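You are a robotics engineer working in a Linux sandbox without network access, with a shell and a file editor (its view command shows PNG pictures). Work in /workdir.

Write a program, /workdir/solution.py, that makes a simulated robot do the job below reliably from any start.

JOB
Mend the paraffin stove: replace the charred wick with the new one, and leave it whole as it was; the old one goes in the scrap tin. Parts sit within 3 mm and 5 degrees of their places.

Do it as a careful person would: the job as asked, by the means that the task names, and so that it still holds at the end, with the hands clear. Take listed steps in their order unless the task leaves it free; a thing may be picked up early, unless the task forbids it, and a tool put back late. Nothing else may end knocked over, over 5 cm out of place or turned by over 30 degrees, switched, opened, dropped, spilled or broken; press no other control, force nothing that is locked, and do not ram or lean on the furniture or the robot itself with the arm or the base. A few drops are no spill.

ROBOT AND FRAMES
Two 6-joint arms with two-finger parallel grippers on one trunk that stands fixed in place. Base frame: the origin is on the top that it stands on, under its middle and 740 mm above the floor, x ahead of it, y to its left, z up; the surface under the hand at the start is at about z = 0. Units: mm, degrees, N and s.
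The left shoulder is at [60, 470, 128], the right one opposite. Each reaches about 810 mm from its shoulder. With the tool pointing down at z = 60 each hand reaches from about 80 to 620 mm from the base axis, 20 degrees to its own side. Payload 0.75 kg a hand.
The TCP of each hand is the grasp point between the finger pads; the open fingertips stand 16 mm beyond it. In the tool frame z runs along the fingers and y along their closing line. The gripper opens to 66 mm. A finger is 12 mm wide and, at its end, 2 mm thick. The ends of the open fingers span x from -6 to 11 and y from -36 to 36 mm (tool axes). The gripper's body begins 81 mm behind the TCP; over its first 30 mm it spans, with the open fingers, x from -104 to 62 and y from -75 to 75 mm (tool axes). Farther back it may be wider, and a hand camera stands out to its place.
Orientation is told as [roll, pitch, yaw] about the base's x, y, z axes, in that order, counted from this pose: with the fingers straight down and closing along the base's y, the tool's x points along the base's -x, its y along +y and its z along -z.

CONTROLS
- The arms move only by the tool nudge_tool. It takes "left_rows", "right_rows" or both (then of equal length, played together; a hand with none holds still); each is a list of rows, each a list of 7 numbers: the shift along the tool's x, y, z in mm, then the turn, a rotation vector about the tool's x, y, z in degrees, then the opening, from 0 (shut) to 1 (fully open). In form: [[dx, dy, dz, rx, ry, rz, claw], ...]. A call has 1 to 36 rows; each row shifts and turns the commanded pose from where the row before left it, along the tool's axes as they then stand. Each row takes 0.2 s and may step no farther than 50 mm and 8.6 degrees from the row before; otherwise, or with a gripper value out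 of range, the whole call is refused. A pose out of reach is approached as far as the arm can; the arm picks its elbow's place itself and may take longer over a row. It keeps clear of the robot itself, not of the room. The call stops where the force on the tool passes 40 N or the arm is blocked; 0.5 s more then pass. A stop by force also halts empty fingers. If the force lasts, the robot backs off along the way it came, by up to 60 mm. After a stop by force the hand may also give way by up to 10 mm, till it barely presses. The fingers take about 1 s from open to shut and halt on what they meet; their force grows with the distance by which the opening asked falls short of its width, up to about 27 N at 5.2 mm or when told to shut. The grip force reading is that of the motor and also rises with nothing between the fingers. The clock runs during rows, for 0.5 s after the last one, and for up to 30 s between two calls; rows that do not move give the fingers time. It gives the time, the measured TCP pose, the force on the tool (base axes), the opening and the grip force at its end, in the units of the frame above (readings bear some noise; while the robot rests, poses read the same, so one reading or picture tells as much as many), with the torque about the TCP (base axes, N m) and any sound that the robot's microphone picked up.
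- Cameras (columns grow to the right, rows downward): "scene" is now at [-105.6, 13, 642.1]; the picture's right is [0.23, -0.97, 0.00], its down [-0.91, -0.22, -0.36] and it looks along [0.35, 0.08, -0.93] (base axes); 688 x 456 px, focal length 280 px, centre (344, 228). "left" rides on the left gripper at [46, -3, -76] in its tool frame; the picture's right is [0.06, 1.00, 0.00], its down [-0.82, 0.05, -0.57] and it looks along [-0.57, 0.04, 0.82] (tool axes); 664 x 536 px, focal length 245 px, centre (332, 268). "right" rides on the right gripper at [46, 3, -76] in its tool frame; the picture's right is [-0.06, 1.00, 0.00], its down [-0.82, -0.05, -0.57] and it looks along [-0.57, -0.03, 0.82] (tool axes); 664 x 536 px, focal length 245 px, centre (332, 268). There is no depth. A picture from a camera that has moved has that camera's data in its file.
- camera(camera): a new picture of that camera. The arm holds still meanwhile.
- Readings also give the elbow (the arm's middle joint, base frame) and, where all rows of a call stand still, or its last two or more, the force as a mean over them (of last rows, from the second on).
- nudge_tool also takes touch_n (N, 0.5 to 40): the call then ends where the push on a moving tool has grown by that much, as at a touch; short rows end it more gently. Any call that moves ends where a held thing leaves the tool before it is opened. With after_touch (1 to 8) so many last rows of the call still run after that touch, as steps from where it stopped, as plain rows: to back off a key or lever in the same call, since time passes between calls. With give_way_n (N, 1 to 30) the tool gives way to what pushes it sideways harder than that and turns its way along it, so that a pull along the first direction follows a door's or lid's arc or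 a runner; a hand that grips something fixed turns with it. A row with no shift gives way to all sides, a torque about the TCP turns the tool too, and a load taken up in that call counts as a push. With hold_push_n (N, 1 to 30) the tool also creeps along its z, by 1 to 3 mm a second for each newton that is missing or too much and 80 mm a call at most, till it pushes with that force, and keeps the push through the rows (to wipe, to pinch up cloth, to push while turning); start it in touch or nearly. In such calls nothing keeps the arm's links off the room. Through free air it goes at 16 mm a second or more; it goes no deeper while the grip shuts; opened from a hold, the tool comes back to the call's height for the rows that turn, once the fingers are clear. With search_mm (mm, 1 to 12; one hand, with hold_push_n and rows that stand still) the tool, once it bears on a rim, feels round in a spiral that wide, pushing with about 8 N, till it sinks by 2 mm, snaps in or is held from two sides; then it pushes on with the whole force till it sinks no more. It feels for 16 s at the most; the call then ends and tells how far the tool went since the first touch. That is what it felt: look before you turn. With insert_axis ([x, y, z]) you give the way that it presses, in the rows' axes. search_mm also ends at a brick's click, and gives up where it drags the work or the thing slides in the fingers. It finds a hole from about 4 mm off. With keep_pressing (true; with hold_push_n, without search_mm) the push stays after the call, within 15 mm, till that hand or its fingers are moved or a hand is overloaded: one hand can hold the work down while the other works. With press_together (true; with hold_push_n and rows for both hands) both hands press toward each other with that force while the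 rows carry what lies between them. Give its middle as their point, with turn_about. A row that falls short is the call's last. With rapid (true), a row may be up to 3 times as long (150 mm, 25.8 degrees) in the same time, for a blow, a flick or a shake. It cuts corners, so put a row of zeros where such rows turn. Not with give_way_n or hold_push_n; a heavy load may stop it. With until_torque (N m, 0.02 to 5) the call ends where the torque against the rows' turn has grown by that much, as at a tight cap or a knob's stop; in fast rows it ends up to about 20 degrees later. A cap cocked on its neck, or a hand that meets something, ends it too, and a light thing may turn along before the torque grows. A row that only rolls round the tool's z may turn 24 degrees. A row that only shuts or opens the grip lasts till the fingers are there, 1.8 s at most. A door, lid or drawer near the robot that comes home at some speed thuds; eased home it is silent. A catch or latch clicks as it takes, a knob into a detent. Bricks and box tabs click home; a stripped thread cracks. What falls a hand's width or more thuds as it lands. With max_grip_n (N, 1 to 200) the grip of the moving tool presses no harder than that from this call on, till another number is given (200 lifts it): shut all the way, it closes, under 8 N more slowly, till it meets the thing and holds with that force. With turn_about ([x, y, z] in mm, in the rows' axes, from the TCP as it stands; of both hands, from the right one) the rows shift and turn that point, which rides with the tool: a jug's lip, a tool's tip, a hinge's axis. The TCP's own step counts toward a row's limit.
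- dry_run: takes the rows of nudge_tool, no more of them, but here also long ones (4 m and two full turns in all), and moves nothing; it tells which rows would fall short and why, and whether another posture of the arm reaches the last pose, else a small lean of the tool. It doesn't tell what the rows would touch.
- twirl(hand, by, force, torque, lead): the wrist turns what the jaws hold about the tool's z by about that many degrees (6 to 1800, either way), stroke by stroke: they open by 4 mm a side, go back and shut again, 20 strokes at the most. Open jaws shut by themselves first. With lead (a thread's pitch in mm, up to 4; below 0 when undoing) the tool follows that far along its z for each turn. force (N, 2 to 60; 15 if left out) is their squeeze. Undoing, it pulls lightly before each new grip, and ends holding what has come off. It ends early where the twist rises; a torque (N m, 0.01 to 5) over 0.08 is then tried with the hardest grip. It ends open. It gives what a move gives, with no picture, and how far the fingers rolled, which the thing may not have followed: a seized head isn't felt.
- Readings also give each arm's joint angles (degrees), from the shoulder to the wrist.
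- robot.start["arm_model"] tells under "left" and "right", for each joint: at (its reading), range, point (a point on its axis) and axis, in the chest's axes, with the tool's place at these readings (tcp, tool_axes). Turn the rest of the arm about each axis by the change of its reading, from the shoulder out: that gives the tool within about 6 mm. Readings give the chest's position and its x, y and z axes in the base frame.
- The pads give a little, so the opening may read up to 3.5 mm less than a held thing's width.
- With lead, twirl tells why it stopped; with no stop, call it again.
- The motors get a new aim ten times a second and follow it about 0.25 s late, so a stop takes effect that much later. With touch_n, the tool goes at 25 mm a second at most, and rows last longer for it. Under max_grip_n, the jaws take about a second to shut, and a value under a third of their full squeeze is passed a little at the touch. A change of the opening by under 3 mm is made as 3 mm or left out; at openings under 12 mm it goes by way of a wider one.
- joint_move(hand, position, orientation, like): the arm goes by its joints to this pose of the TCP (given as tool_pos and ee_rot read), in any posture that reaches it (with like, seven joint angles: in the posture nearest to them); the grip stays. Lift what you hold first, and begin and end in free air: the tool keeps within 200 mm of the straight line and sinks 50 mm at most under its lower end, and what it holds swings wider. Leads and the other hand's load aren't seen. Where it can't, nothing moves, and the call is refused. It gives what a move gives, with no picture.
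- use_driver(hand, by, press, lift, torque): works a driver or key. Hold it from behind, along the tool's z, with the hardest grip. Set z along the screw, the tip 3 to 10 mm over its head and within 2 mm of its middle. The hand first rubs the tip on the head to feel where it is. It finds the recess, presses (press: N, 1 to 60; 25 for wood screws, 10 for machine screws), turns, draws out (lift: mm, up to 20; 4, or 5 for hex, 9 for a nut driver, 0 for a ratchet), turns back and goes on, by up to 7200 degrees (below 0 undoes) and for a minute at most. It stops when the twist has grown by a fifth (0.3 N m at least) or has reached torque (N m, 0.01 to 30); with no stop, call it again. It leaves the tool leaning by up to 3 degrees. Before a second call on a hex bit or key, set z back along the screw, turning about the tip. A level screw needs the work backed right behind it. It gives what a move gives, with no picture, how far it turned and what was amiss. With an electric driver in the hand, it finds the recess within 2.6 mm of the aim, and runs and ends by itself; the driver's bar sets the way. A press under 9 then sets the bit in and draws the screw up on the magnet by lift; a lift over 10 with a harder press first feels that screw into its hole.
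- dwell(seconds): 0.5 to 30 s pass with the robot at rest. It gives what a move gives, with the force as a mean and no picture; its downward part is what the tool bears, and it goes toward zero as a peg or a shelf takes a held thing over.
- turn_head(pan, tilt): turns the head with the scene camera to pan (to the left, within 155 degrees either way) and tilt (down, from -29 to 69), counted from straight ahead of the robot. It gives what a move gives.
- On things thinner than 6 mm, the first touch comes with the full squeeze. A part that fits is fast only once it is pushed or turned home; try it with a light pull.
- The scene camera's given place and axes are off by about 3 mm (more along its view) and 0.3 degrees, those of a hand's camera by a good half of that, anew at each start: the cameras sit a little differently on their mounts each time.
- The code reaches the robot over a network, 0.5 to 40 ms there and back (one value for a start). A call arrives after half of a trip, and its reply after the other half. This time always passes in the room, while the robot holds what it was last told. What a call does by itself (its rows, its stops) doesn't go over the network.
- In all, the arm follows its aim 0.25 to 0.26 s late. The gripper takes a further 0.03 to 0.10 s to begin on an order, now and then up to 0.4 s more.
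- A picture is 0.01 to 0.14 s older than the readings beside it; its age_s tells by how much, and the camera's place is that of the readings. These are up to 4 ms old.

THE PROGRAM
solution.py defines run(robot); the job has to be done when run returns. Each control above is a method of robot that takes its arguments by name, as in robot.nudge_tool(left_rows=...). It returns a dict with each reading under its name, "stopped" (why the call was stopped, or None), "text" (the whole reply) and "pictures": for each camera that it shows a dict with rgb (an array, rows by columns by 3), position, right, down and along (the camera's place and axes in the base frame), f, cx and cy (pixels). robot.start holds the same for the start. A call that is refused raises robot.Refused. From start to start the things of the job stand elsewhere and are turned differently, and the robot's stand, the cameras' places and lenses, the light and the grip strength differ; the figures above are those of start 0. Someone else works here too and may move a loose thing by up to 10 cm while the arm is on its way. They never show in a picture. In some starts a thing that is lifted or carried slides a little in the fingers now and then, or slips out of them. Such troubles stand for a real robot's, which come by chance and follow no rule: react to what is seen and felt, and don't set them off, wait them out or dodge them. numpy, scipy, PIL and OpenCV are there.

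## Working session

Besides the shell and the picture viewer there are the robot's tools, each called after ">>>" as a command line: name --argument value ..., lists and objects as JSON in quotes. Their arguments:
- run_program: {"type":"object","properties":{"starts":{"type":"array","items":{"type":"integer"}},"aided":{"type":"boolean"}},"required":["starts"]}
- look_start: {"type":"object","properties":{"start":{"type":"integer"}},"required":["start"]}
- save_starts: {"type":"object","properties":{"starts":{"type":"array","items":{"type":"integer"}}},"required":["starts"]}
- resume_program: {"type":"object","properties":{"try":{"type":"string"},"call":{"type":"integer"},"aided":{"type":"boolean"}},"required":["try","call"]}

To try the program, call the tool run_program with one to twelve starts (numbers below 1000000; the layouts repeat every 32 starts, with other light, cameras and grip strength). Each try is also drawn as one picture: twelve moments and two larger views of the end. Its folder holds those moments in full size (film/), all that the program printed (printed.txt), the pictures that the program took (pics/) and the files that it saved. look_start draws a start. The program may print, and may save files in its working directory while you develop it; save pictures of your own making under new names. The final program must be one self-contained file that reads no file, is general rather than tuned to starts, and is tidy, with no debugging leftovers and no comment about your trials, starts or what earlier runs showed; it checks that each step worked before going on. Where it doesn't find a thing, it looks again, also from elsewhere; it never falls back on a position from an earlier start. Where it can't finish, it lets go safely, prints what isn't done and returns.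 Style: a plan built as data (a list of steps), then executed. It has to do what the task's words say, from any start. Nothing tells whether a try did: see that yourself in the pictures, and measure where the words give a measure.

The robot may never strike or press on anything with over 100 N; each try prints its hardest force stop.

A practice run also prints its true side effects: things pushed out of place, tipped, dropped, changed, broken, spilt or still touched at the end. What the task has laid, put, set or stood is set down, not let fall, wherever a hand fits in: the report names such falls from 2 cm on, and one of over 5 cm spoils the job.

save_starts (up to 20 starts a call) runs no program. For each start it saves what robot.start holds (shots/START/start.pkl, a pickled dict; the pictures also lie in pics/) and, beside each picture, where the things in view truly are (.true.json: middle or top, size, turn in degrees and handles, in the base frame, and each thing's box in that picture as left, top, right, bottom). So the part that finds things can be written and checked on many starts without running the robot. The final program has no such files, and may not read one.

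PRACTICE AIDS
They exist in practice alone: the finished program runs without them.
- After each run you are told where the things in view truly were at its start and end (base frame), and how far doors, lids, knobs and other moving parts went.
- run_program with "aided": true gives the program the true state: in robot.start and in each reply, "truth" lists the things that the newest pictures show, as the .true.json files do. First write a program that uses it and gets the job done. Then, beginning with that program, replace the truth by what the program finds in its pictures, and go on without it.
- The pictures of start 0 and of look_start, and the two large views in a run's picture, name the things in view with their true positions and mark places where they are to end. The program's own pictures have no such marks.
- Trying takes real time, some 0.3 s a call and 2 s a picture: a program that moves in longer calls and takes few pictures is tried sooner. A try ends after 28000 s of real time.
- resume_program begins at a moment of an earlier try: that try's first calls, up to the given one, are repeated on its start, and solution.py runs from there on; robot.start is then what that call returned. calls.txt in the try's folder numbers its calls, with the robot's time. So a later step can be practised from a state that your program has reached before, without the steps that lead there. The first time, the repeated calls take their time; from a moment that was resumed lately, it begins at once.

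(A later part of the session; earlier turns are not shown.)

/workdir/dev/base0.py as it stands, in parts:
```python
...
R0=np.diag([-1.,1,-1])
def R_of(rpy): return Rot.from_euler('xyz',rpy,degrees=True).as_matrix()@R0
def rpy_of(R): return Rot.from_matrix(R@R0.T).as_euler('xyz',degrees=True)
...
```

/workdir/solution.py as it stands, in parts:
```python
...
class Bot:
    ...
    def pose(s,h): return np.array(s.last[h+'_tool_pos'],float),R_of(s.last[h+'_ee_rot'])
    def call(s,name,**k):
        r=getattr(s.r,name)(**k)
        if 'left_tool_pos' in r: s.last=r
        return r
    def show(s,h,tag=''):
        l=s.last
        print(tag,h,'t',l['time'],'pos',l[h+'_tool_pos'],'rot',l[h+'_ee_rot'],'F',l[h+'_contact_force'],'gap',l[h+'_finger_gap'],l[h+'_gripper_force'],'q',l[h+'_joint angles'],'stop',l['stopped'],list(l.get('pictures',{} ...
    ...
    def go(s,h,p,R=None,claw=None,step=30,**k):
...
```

View /workdir/runs/004_start1/film.png

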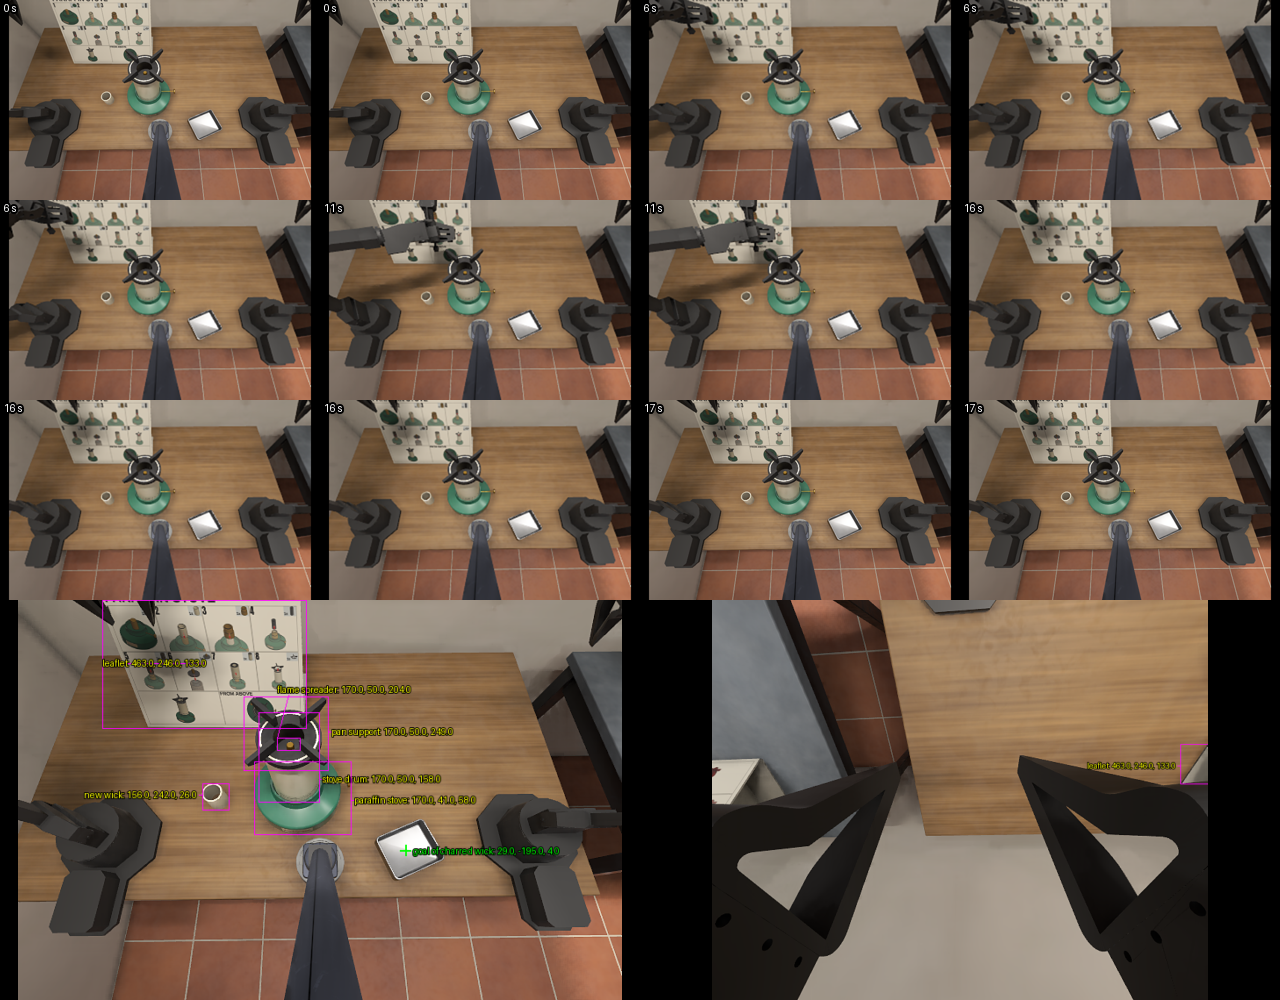

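```bash
cd /workdir && cat > dev/kin.py <<'E'
SIDE={'left':1.,'right':-1.}
def rx(a): c,s=math.cos(a),math.sin(a); return np.array([[1,0,0],[0,c,-s],[0,s,c]])
def ry(a): c,s=math.cos(a),math.sin(a); return np.array([[c,0,s],[0,1,0],[-s,0,c]])
def rz(a): c,s=math.cos(a),math.sin(a); return np.array([[c,-s,0],[s,c,0],[0,0,1]])
RT=np.array([[0,0,1.],[0,1,0],[-1,0,0]])
LIM=np.array([[-175,175],[-104,70],[2,178],[-175,175],[-105,126],[-175,175]],float)
def fk(h,q,full=False):
    s=-SIDE[h]; q=np.radians(q)
    R=rz(s*q[0]); p=np.array([60,-s*470,128.]); R=R@ry(q[1]); e=p+R@[59.55,0,300]
    R=R@ry(q[2]-math.pi/2); w=e+R@[300,0,0]
    R=R@rx(s*q[3])@ry(q[4])@rx(s*q[5]); t=w+R@[199.7,0,0]
    return (t,R@RT,e,w) if full else (t,R@RT)
def ik(h,p,R,flip=False):
    s=-SIDE[h]; w=np.array(p,float)-199.7*R[:,2]-[60,-s*470,128.]
    a=math.atan2(w[1],w[0]); r=math.hypot(w[0],w[1]); d=np.linalg.norm(w); l1=math.hypot(59.55,300); b=math.atan2(59.55,300)
    c=(d*d-l1*l1-300**2)/(2*l1*300)
    if abs(c)>1: return None
    e=math.acos(c); q2=math.atan2(r,w[2])-math.atan2(300*math.sin(e),l1+300*c)-b; q3=e+b
    M=(rz(a)@ry(q2+q3-math.pi/2)).T@R@RT.T
    q5=math.acos(np.clip(M[0,0],-1,1)); q4=math.atan2(M[1,0],-M[2,0]); q6=math.atan2(M[0,1],M[0,2])
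    if flip: q5=-q5; q4=q4-math.copysign(math.pi,q4); q6=q6-math.copysign(math.pi,q6)
    return np.degrees([s*a,q2,q3,s*q4,q5,s*q6])
def azim(h,p): return math.degrees(math.atan2(p[1]-470*SIDE[h],p[0]-60))
def tool_R(az,lean=0,spin=0):
    return rz(math.radians(az))@ry(-math.radians(lean))@R0@rz(math.radians(spin))
E
cat dev/base0.py dev/kin.py > dev/lib0.py; python3 - <<'E'
import sys; sys.path.insert(0,'/workdir/dev')
from lib0 import *
np.set_printoptions(precision=1,suppress=True)
for h,q,p,r in [('left',[56.2,0.3,94.8,-41.6,63.0,68.2],[401.8,171.1,259.9],[0.4,-45.3,-0.4]),('left',[35.77,-9,68.18,-.03,121.51,35.64],[276.7,313.9,387.6],[.4,.5,-.1]),('right',[0.05,-19.12,91.01,.11,108.88,.03],[300.5,-469.4,324.4],[.1,.7,0])]:
    t,R=fk(h,q); print(t,p,rpy_of(R),r,ik(h,p,R_of(r)))
for h in ['left','right']:
  for y in [0,50,100]:
    for lean in [0,15,30,45,60]:
        zs=[z for z in range(0,700,5) if (q:=ik(h,[170,y,z],tool_R(azim(h,[170,y]),lean))) is not None and np.all(q>LIM[:,0]) and np.all(q<LIM[:,1]) and q[2]>25]
        print(h,y,lean,zs[:1],zs[-1:])
E
```

```text
[402.1 171.4 260.4] [401.8, 171.1, 259.9] [  0.4 -45.2  -0.4] [0.4, -45.3, -0.4] [ 56.3   0.3  94.9 -41.7  62.9  68.4]
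[276.8 313.9 387.6] [276.7, 313.9, 387.6] [ 0.4  0.5 -0.1] [0.4, 0.5, -0.1] [ 35.8  -9.   68.2  -0.  121.4  35.7]
[ 300.5 -469.4  324.5] [300.5, -469.4, 324.4] [0.1 0.8 0.1] [0.1, 0.7, 0] [  0.1 -19.2  91.1   0.1 108.8   0.1]
left 0 0 [0] [285]
left 0 15 [0] [350]
left 0 30 [0] [415]
left 0 45 [55] [480]
left 0 60 [180] [540]
left 50 0 [0] [340]
left 50 15 [0] [395]
left 50 30 [0] [455]
left 50 45 [70] [510]
left 50 60 [185] [565]
left 100 0 [0] [370]
left 100 15 [0] [435]
left 100 30 [0] [480]
left 100 45 [80] [535]
left 100 60 [185] [590]
right 0 0 [0] [285]
right 0 15 [0] [350]
right 0 30 [0] [415]
right 0 45 [55] [480]
right 0 60 [180] [540]
right 50 0 [0] [205]
right 50 15 [0] [295]
right 50 30 [0] [370]
right 50 45 [25] [440]
right 50 60 [170] [510]
right 100 0 [0] [85]
right 100 15 [0] [220]
right 100 30 [0] [315]
right 100 45 [0] [395]
right 100 60 [150] [470]
```

```bash
cd /workdir && cat dev/lib0.py > solution.py; cat >> solution.py <<'E'
def run(robot):
    b=Bot(robot)
    S=np.array([170,50.])
    def at(h,back,z,lean,spin=0,side=0):
        a=azim(h,S); u=np.array([math.cos(math.radians(a)),math.sin(math.radians(a))])
        p=np.r_[S-back*u+side*np.array([-u[1],u[0]]),z]
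        r=b.go(h,p,tool_R(azim(h,p),lean,spin)); b.show(h,str((back,z,lean,spin)))
        r=b.call('camera',camera=h)
    for a in [(150,330,0),(0,330,10),(-30,310,0),(0,295,0),(40,300,30),(110,290,60),(130,270,80),(130,200,80),(140,150,60),(150,330,30),(250,330,30)]: at('left',*a)
    for a in [(250,330,30),(0,330,30),(40,300,30),(110,290,60),(130,270,85),(130,200,80),(140,150,70),(150,110,60),(250,200,60)]: at('right',*a)
    print([ (t['name'],t.get('box')) for t in b.last.get('truth',[])])
    b.call('camera',camera='scene')
E
cat > dev/sheet.py <<'E'
import cv2,glob,numpy as np,sys
def sheet(fs,out='pics/a.png',cols=3,rot=True,k=1.0,crop=None):
    ims=[]
    for f in fs:
        im=cv2.imread(f)
        if rot and 'scene' not in f: im=cv2.rotate(im,cv2.ROTATE_180)
        if crop: im=im[crop[1]:crop[3],crop[0]:crop[2]]
        else: im=cv2.resize(im,(664,536)) if 'scene' in f else im
        im=cv2.resize(im,None,fx=k,fy=k,interpolation=cv2.INTER_CUBIC if k>1 else cv2.INTER_AREA)
        cv2.putText(im,f.split('/')[-1][:-4],(4,16),0,.55,(0,255,255),1); ims.append(im)
    while len(ims)%cols: ims.append(ims[0]*0)
    cv2.imwrite(out,np.vstack([np.hstack(ims[i:i+cols]) for i in range(0,len(ims),cols)]))
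if __name__=='__main__':
    run=glob.glob(f'/workdir/runs/{int(sys.argv[1]):03d}_*')[0]
    fs=sorted(glob.glob(run+'/pics/'+sys.argv[2]+'.png'))
    a,b=(int(x) for x in sys.argv[3].split(':')) if len(sys.argv)>3 else (0,99)
    sheet(fs[a:b],cols=int(sys.argv[4]) if len(sys.argv)>4 else 3,k=float(sys.argv[5]) if len(sys.argv)>5 else 1.)
    print(len(fs))
E
```

```text
(no output)
```

>>> run_program --starts '[1]' --aided true

```text
start 1: the program ran to its end; ended at 33 s after 41 calls; force stops 0; side effects: none; picture: runs/005_start1/film.png
truly, at the start (base frame, mm): new wick middle [156.0, 242.0, 26.0], turned 136.0 degrees; flame spreader middle [170.0, 50.0, 204.0], turned -90.0 degrees; stove drum middle [170.0, 50.0, 158.0], turned -90.0 degrees; pan support middle [170.0, 50.0, 249.0], turned -90.0 degrees; stove scrap top [29.0, -195.0, 4.0], turned -68.0 degrees; leaflet middle [463.0, 246.0, 133.0], turned -91.0 degrees
truly, at the end (base frame, mm): new wick middle [156.0, 242.0, 26.0], turned 136.0 degrees; flame spreader middle [170.0, 50.0, 204.0], turned -90.0 degrees; stove drum middle [170.0, 50.0, 158.0], turned -90.0 degrees; pan support middle [170.0, 50.0, 249.0], turned -90.0 degrees; stove scrap top [29.0, -195.0, 4.0], turned -68.0 degrees; scrap tin middle [29.0, -195.0, 15.0], turned -68.0 degrees; paraffin stove middle [170.0, 41.0, 58.0], turned -90.0 degrees; leaflet middle [463.0, 246.0, 133.0], turned -91.0 degrees
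-77.0] F [1.9, -6.0, 3.6] gap 66.1 0.0 q [75.6, -48.2, 0.0, 151.4, 2.9, -3.4, -3.2] stop None []
(130, 200, 80, 0) left t 13.0 pos [135.1, 175.2, 204.2] rot [-0.4, -80.8, -75.4] F [0.7, 1.7, 6.5] gap 66.1 0.1 q [75.5, -39.8, 0.0, 162.2, -0.7, -23.0, 0.6] stop None []
(140, 150, 60, 0) left t 14.4 pos [135.0, 190.0, 143.7] rot [-0.2, -59.7, -74.8] F [-1.7, 3.6, -2.9] gap 66.1 0.1 q [75.0, -38.2, 0.0, 159.5, -3.7, -0.9, 3.7] stop None []
(150, 330, 30, 0) left t 16.4 pos [132.7, 194.3, 330.0] rot [0.0, -29.8, -75.3] F [0.1, 4.9, -7.4] gap 66.1 0.0 q [75.3, -30.6, 0.0, 103.8, 0.0, 77.0, -0.1] stop None []
(250, 330, 30, 0) left t 17.7 pos [105.7, 288.5, 335.1] rot [-0.1, -30.6, -75.4] F [2.5, -2.1, 5.1] gap 66.1 0.0 q [76.3, -47.9, 0.0, 111.5, -0.4, 85.9, 0.8] stop None []
(250, 330, 30, 0) right t 21.1 pos [117.9, -196.8, 326.0] rot [-0.6, -28.8, 78.0] F [-0.3, -5.0, -5.2] gap 66.1 0.0 q [78.7, -31.2, 0.0, 104.6, -0.9, 77.8, 0.7] stop None []
(0, 330, 30, 0) right t 23.6 pos [169.7, 52.3, 333.2] rot [-0.2, -30.0, 78.6] F [-2.8, -13.4, -8.7] gap 66.1 0.1 q [78.1, 19.7, 0.0, 47.6, 0.0, 82.7, -0.5] stop None []
(40, 300, 30, 0) right t 24.6 pos [161.6, 16.1, 292.9] rot [-0.2, -29.3, 78.0] F [3.2, 13.0, 6.1] gap 66.1 0.0 q [78.4, 8.5, 0.0, 71.6, -0.4, 70.6, 0.4] stop None []
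(110, 290, 60, 0) right t 26.3 pos [145.4, -59.6, 292.8] rot [0.3, -60.2, 78.1] F [0.9, 7.3, 2.5] gap 66.1 0.0 q [78.1, -21.0, 0.0, 118.1, 0.8, 22.7, -0.8] stop None []
(130, 270, 85, 0) right t 27.9 pos [143.4, -79.1, 274.9] rot [4.0, -86.1, 73.9] F [-1.5, -0.5, 5.4] gap 66.1 0.0 q [78.0, -23.7, 0.0, 141.1, 0.4, -23.4, -0.1] stop None []
(130, 200, 80, 0) right t 29.1 pos [144.5, -77.0, 201.7] rot [-1.3, -80.3, 79.1] F [-1.2, -0.4, 4.5] gap 66.1 0.1 q [77.9, -15.0, 0.0, 146.3, 0.3, -31.6, -0.5] stop None []
(140, 150, 70, 0) right t 30.1 pos [141.3, -85.9, 150.9] rot [-0.7, -70.4, 78.8] F [-0.8, 0.5, 3.2] gap 66.1 0.1 q [78.0, -11.9, 0.0, 148.0, 0.1, -26.4, -0.4] stop None []
(150, 110, 60, 0) right t 31.1 pos [137.3, -98.6, 110.0] rot [0.8, -60.0, 77.6] F [-1.5, -0.8, 2.1] gap 66.1 0.2 q [78.1, -9.9, 0.0, 148.3, -1.2, -18.3, 1.3] stop None []
(250, 200, 60, 0) right t 32.6 pos [116.2, -192.2, 194.3] rot [-0.7, -59.3, 78.6] F [0.7, 4.6, -2.6] gap 66.1 0.0 q [79.6, -46.6, 0.0, 152.3, -5.7, 15.2, 6.0] stop None []
[('new wick', None), ('flame spreader', None), ('stove drum', None), ('pan support', None), ('stove scrap', None), ('scrap tin', None), ('paraffin stove', None), ('leaflet', None)]
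```

```bash
cd /workdir && python3 dev/sheet.py 5 '*left' 2:11 3 0.9 && cp pics/a.png pics/b.png && python3 dev/sheet.py 5 '*right' 1:10 3 0.9
```

```text
12
10
```

View /workdir/pics/b.png

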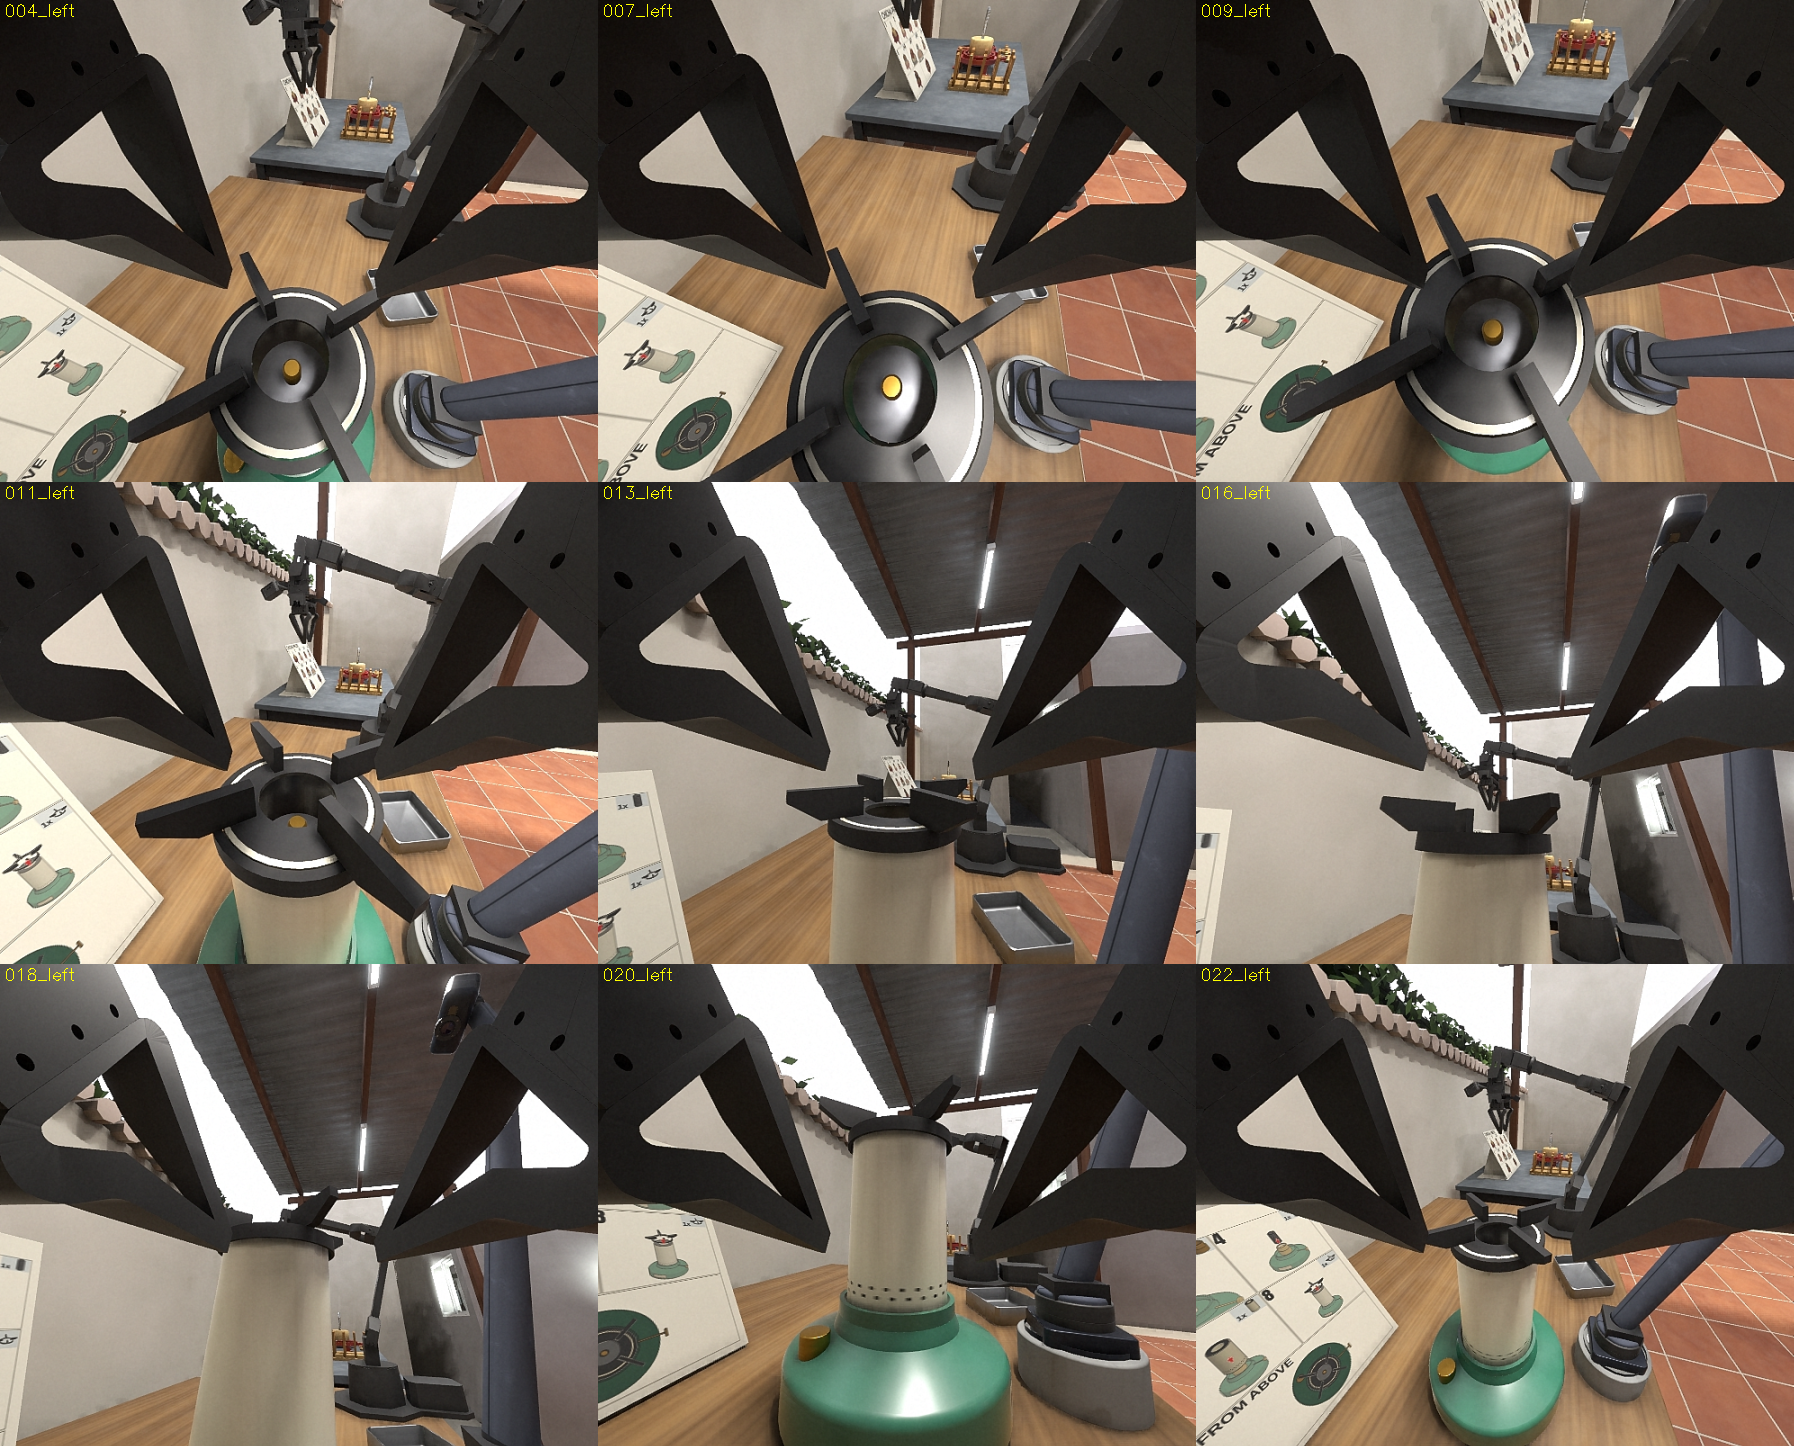

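View /workdir/pics/a.png

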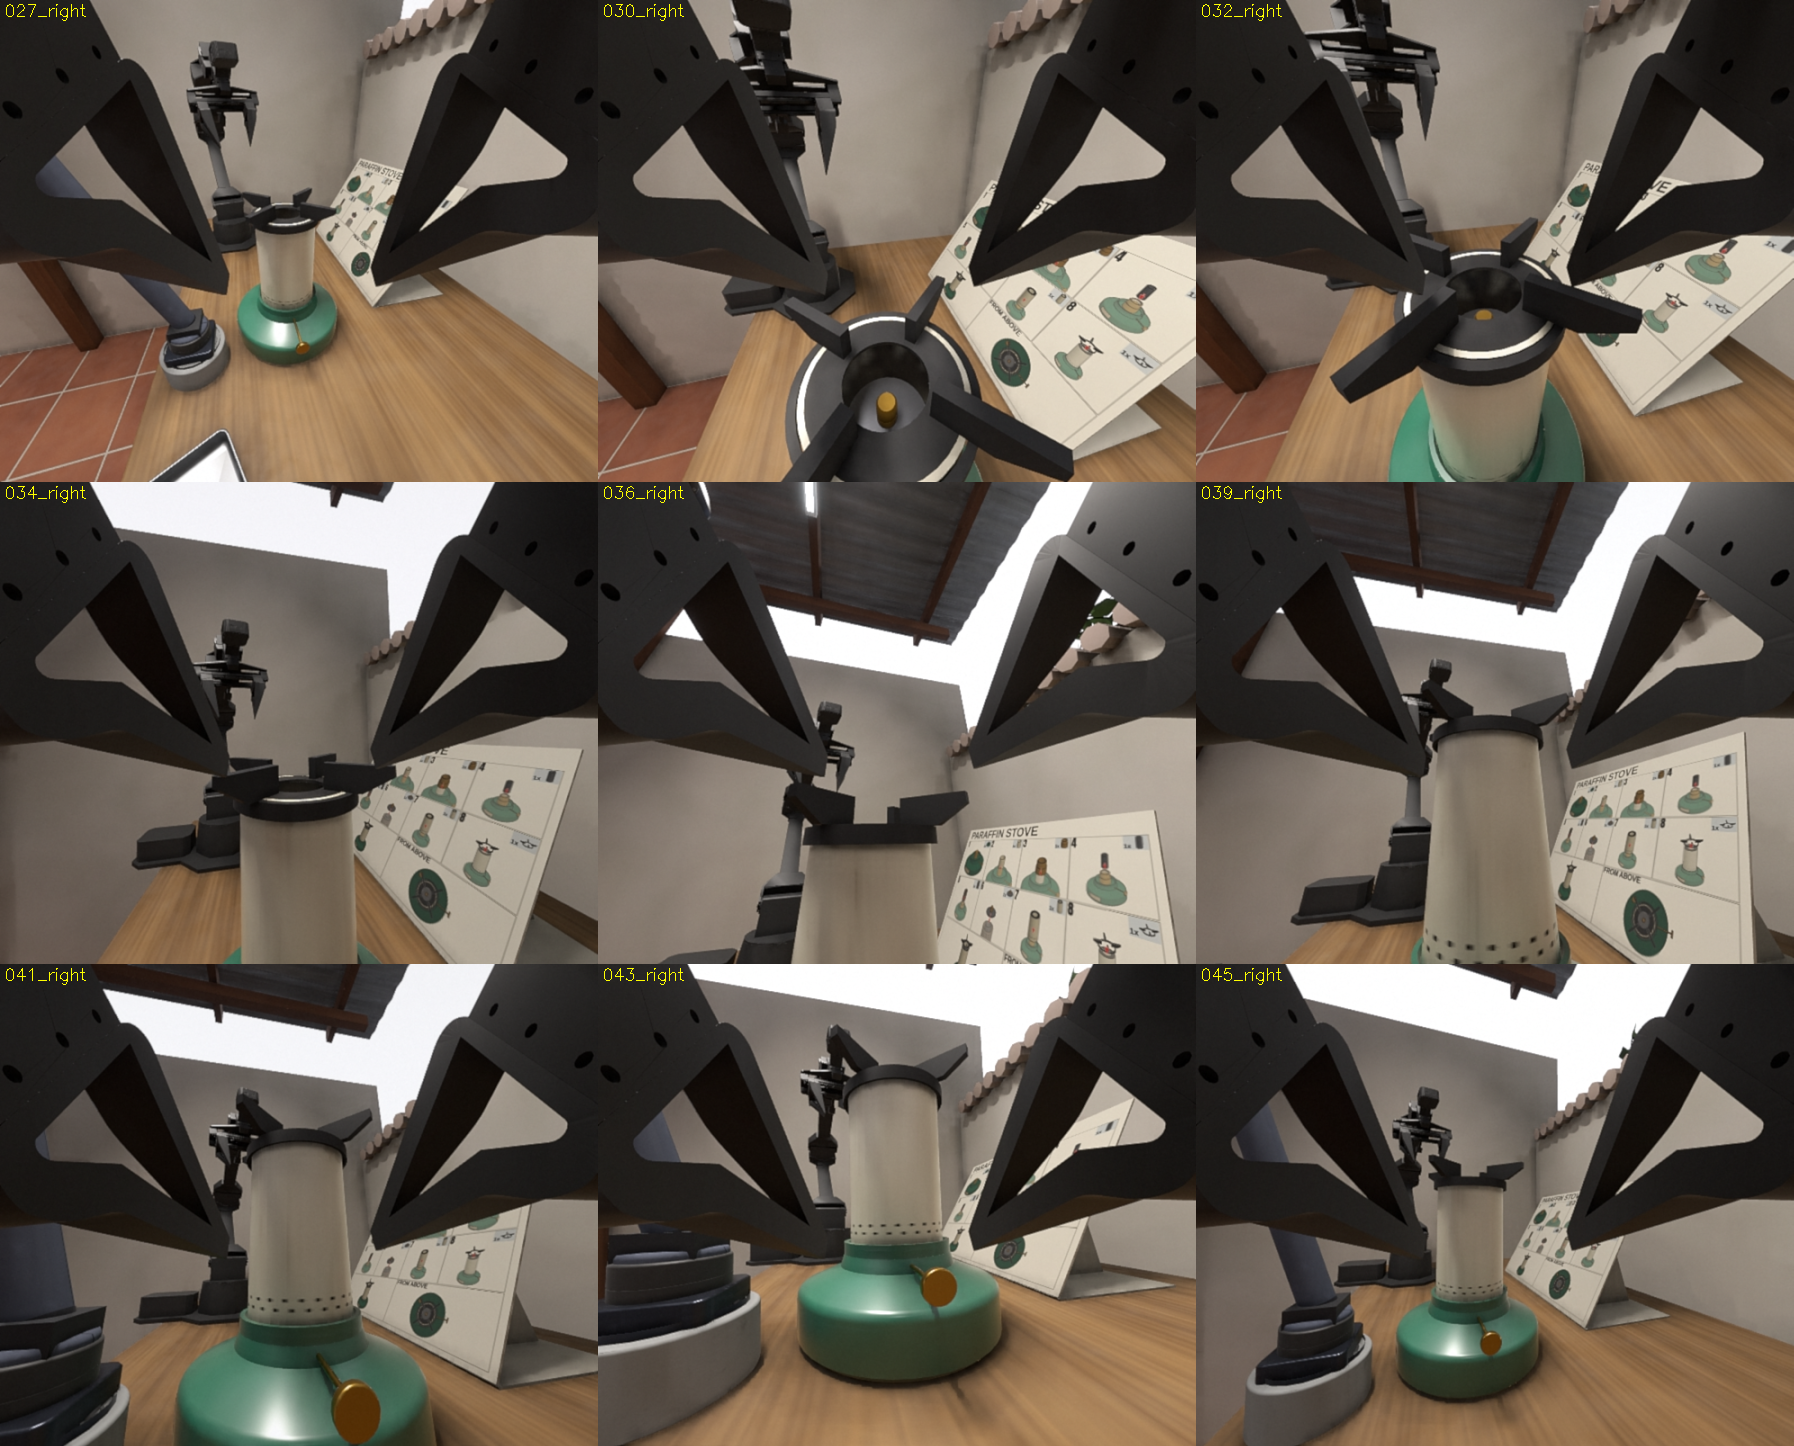

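```bash
cd /workdir && cat > dev/tools0.py <<'E'
import cv2,glob,json,numpy as np,re
def rundir(n): return glob.glob(f'/workdir/runs/{n:03d}_*')[0]
def load(n,name):
    b=f'{rundir(n)}/pics/{name}'
    j=json.load(open(b+'.json')); j['rgb']=cv2.imread(b+'.png')[:,:,::-1].copy(); return j
def zoom(n,name,box,k=4,rot=True):
    im=cv2.imread(f'{rundir(n)}/pics/{name}.png')
    if rot: im=cv2.rotate(im,cv2.ROTATE_180)
    x0,y0,x1,y1=box
    im=(255*(im[y0:y1,x0:x1]/255.)**0.7).astype(np.uint8)
    return cv2.resize(im,None,fx=k,fy=k,interpolation=cv2.INTER_CUBIC)
def tile(ims,cols,out='/workdir/pics/a.png'):
    H=max(i.shape[0] for i in ims);W=max(i.shape[1] for i in ims)
    ims=[cv2.copyMakeBorder(i,0,H-i.shape[0],0,W-i.shape[1],0) for i in ims]
    while len(ims)%cols: ims.append(ims[0]*0)
    cv2.imwrite(out,np.vstack([np.hstack(ims[i:i+cols]) for i in range(0,len(ims),cols)]))
E
python3 - <<'E'
import sys; sys.path.insert(0,'/workdir/dev')
from tools0 import *
tile([zoom(5,'020_left',(180,330,480,536),3),zoom(5,'043_right',(200,280,470,486),3),zoom(5,'011_left',(140,260,440,466),3),zoom(5,'009_left',(190,250,490,500),3)],2)
E
```

```text
(no output)
```

View /workdir/pics/a.png

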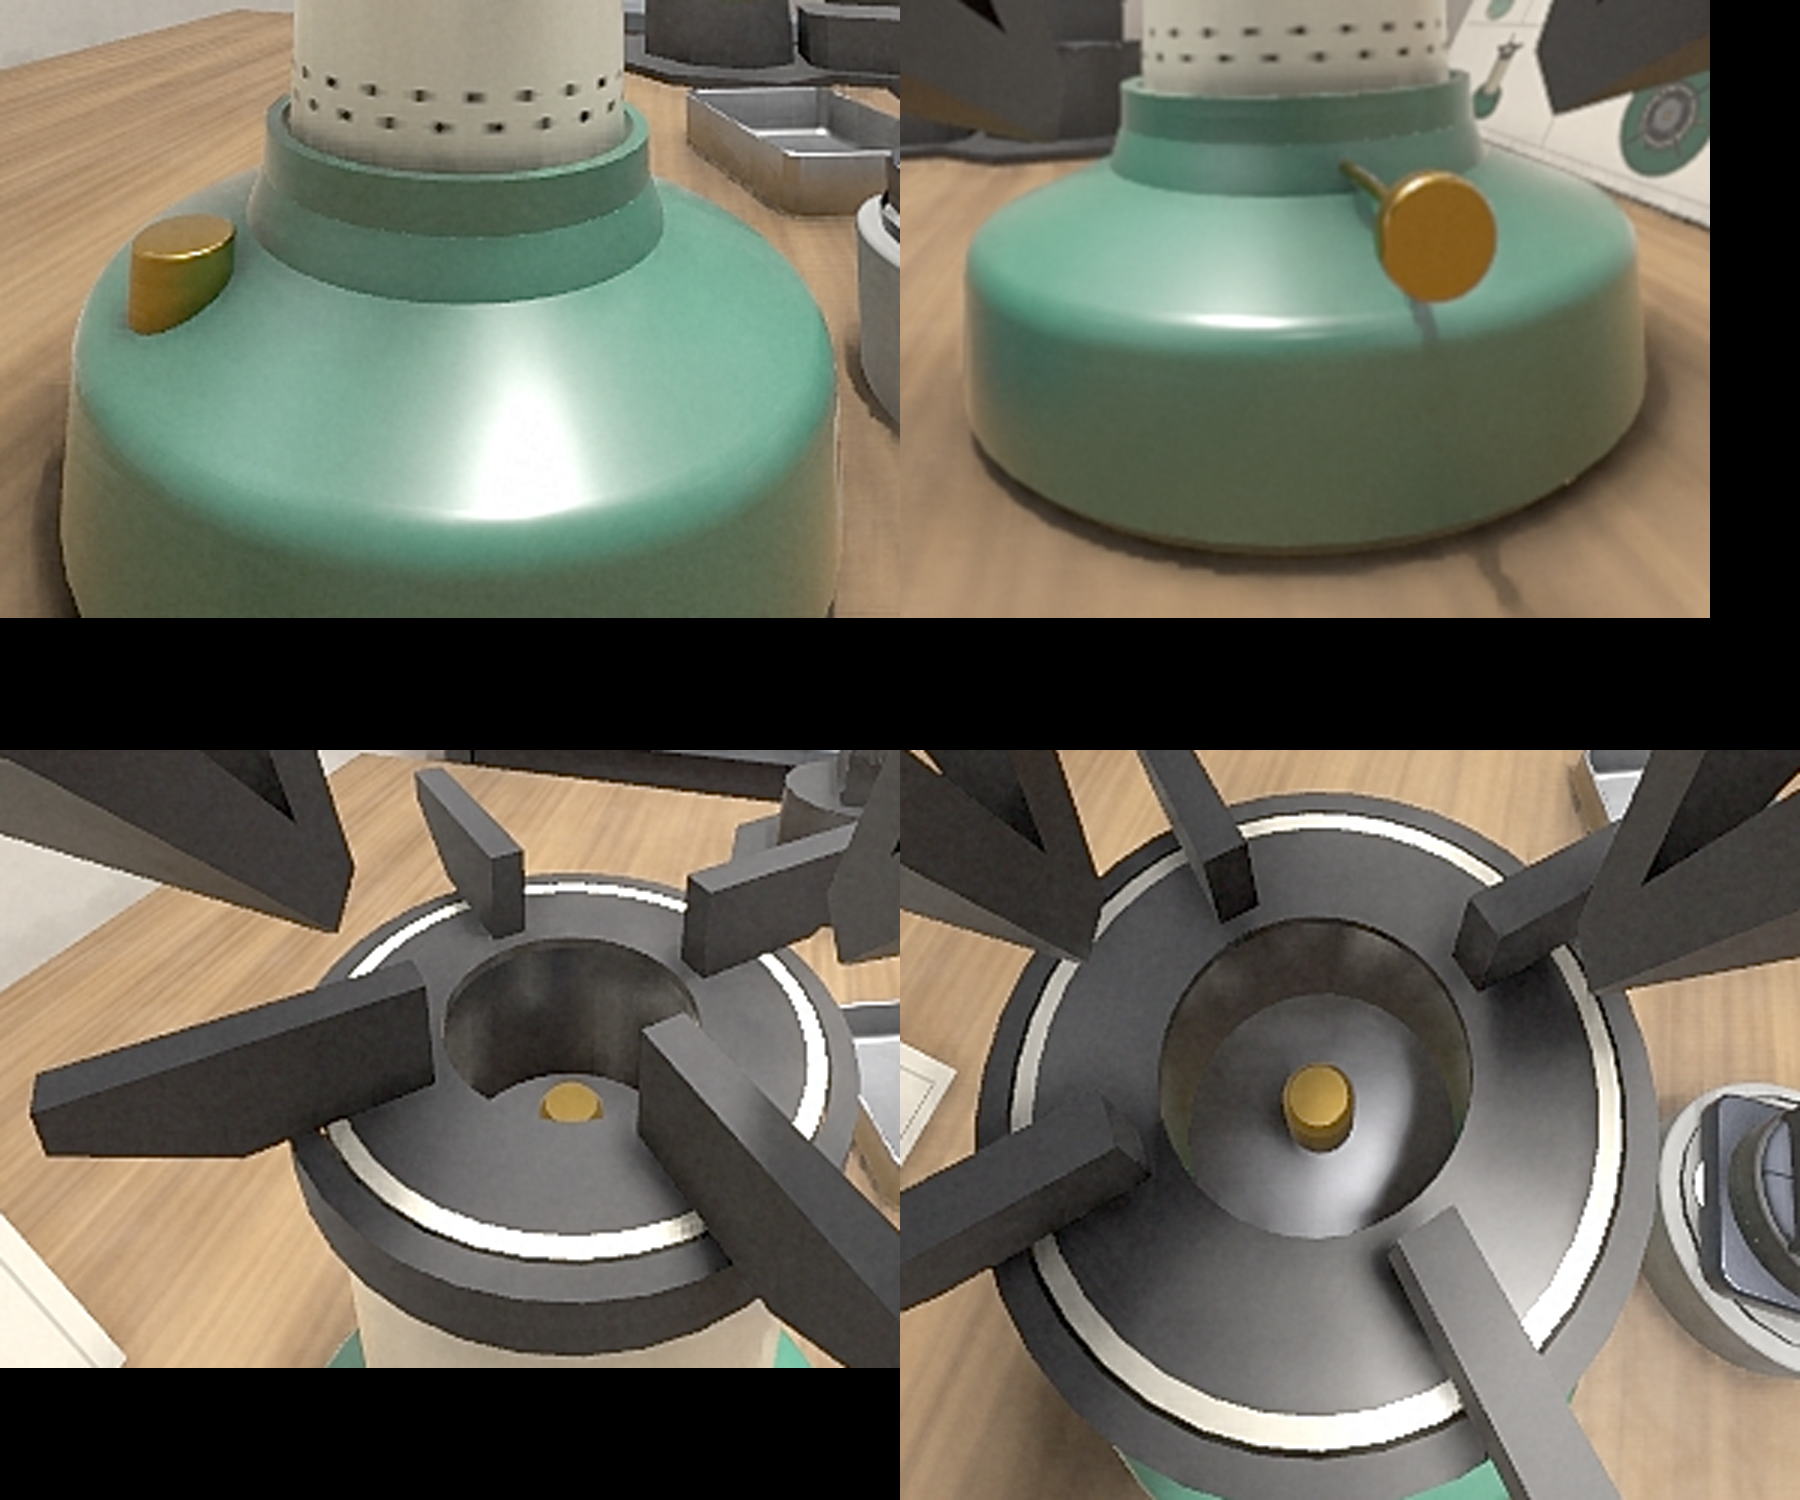

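```bash
cd /workdir && cat dev/lib0.py > solution.py; cat >> solution.py <<'E'
def run(robot):
    b=Bot(robot)
    S=np.array([170,50.]); log=[]
    cmd={h:b.pose(h) for h in SIDE}
    def go(h,p,R,claw=1.,tag='',extra=0):
        rows=b.rows(*cmd[h],p,R,claw)+[[0,0,0,0,0,0,claw]]*extra
        r=b.call('nudge_tool',**{h+'_rows':rows}); cmd[h]=(p,R)
        log.append(dict(h=h,tag=tag,qc=ik(h,p,R),q=np.delete(r[h+'_joint angles'],2),p=r[h+'_tool_pos'],rot=r[h+'_ee_rot'],pc=p,F=r[h+'_contact_force'],T=r[h+'_torque'],t=r['time']))
    def pic(h):
        r=b.call('camera',camera=h); log[-1]['pic']=dict(r['pictures'][h]); log[-1]['gap']=r[h+'_finger_gap']
    for h in SIDE:
        a=azim(h,S); u=np.array([math.cos(math.radians(a)),math.sin(math.radians(a))])
        p=np.r_[S-230*u,330]; go(h,p,tool_R(a,60))
        for c in [1,.75,.5,.25,0]:
            go(h,p,tool_R(a,60),c,'gap',4); pic(h)
        p=np.r_[S-120*u,300]; R=tool_R(a,25); go(h,p,R,1.)
        q0=ik(h,p,R); pic(h)
        seq=list(np.arange(0,2.1,.25))+list(np.arange(2,-2.1,-.25))+list(np.arange(-2,.1,.25))
        for i,d in enumerate(seq):
            go(h,*fk(h,q0+d*np.array([1,-1,1,1,1,1])),1.,'sweep')
            if i%4==0: pic(h)
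        for d in [.5,0,1,0,2,0,-.5,0,-1,0,-2,0]:
            go(h,*fk(h,q0+d*np.array([1,-1,1,1,1,1])),1.,'step')
        go(h,np.r_[S-250*u,330],tool_R(a,30))
    pickle.dump(log,open('log.pkl','wb'))
E
```

```text
(no output)
```

>>> run_program --starts '[1]'

```text
start 1: the program crashed; ended at 6 s after 3 calls; force stops 0; side effects: none; picture: runs/006_start1/film.png
truly, at the start (base frame, mm): new wick middle [156.0, 242.0, 26.0], turned 136.0 degrees; flame spreader middle [170.0, 50.0, 204.0], turned -90.0 degrees; stove drum middle [170.0, 50.0, 158.0], turned -90.0 degrees; pan support middle [170.0, 50.0, 249.0], turned -90.0 degrees; stove scrap top [29.0, -195.0, 4.0], turned -68.0 degrees; leaflet middle [463.0, 246.0, 133.0], turned -91.0 degrees
truly, at the end (base frame, mm): new wick middle [156.0, 242.0, 26.0], turned 136.0 degrees; flame spreader middle [170.0, 50.0, 204.0], turned -90.0 degrees; stove drum middle [170.0, 50.0, 158.0], turned -90.0 degrees; pan support middle [170.0, 50.0, 249.0], turned -90.0 degrees; stove scrap top [29.0, -195.0, 4.0], turned -68.0 degrees; paraffin stove middle [170.0, 41.0, 58.0], turned -90.0 degrees; leaflet middle [463.0, 246.0, 133.0], turned -91.0 degrees
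Traceback (most recent call last):
  File "solution.py", line 74, in run
    go(h,p,tool_R(a,60),c,'gap',4); pic(h)
                                    ~~~^^^
  File "solution.py", line 69, in pic
    r=b.call('camera',camera=h); log[-1]['pic']=dict(r['pictures'][h]); log[-1]['gap']=r[h+'_finger_gap']
                                                                                       ~^^^^^^^^^^^^^^^^^
KeyError: 'left_finger_gap'
```

```bash
cd /workdir && sed -i "s/log\[-1\]\['gap'\]=r\[h+'_finger_gap'\]/log[-1]['gap']=b.last[h+'_finger_gap']/" solution.py
```

```text
(no output)
```

>>> run_program --starts '[1]' --aided true

```text
start 1: the program ran to its end; ended at 104 s after 140 calls; force stops 0; side effects: none; picture: runs/007_start1/film.png
truly, at the start (base frame, mm): new wick middle [156.0, 242.0, 26.0], turned 136.0 degrees; flame spreader middle [170.0, 50.0, 204.0], turned -90.0 degrees; stove drum middle [170.0, 50.0, 158.0], turned -90.0 degrees; pan support middle [170.0, 50.0, 249.0], turned -90.0 degrees; stove scrap top [29.0, -195.0, 4.0], turned -68.0 degrees; leaflet middle [463.0, 246.0, 133.0], turned -91.0 degrees
truly, at the end (base frame, mm): new wick middle [156.0, 242.0, 26.0], turned 136.0 degrees; flame spreader middle [170.0, 50.0, 204.0], turned -90.0 degrees; stove drum middle [170.0, 50.0, 158.0], turned -90.0 degrees; pan support middle [170.0, 50.0, 249.0], turned -90.0 degrees; stove scrap top [29.0, -195.0, 4.0], turned -68.0 degrees; scrap tin middle [29.0, -195.0, 15.0], turned -68.0 degrees; paraffin stove middle [170.0, 41.0, 58.0], turned -90.0 degrees; leaflet middle [463.0, 246.0, 133.0], turned -91.0 degrees
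```

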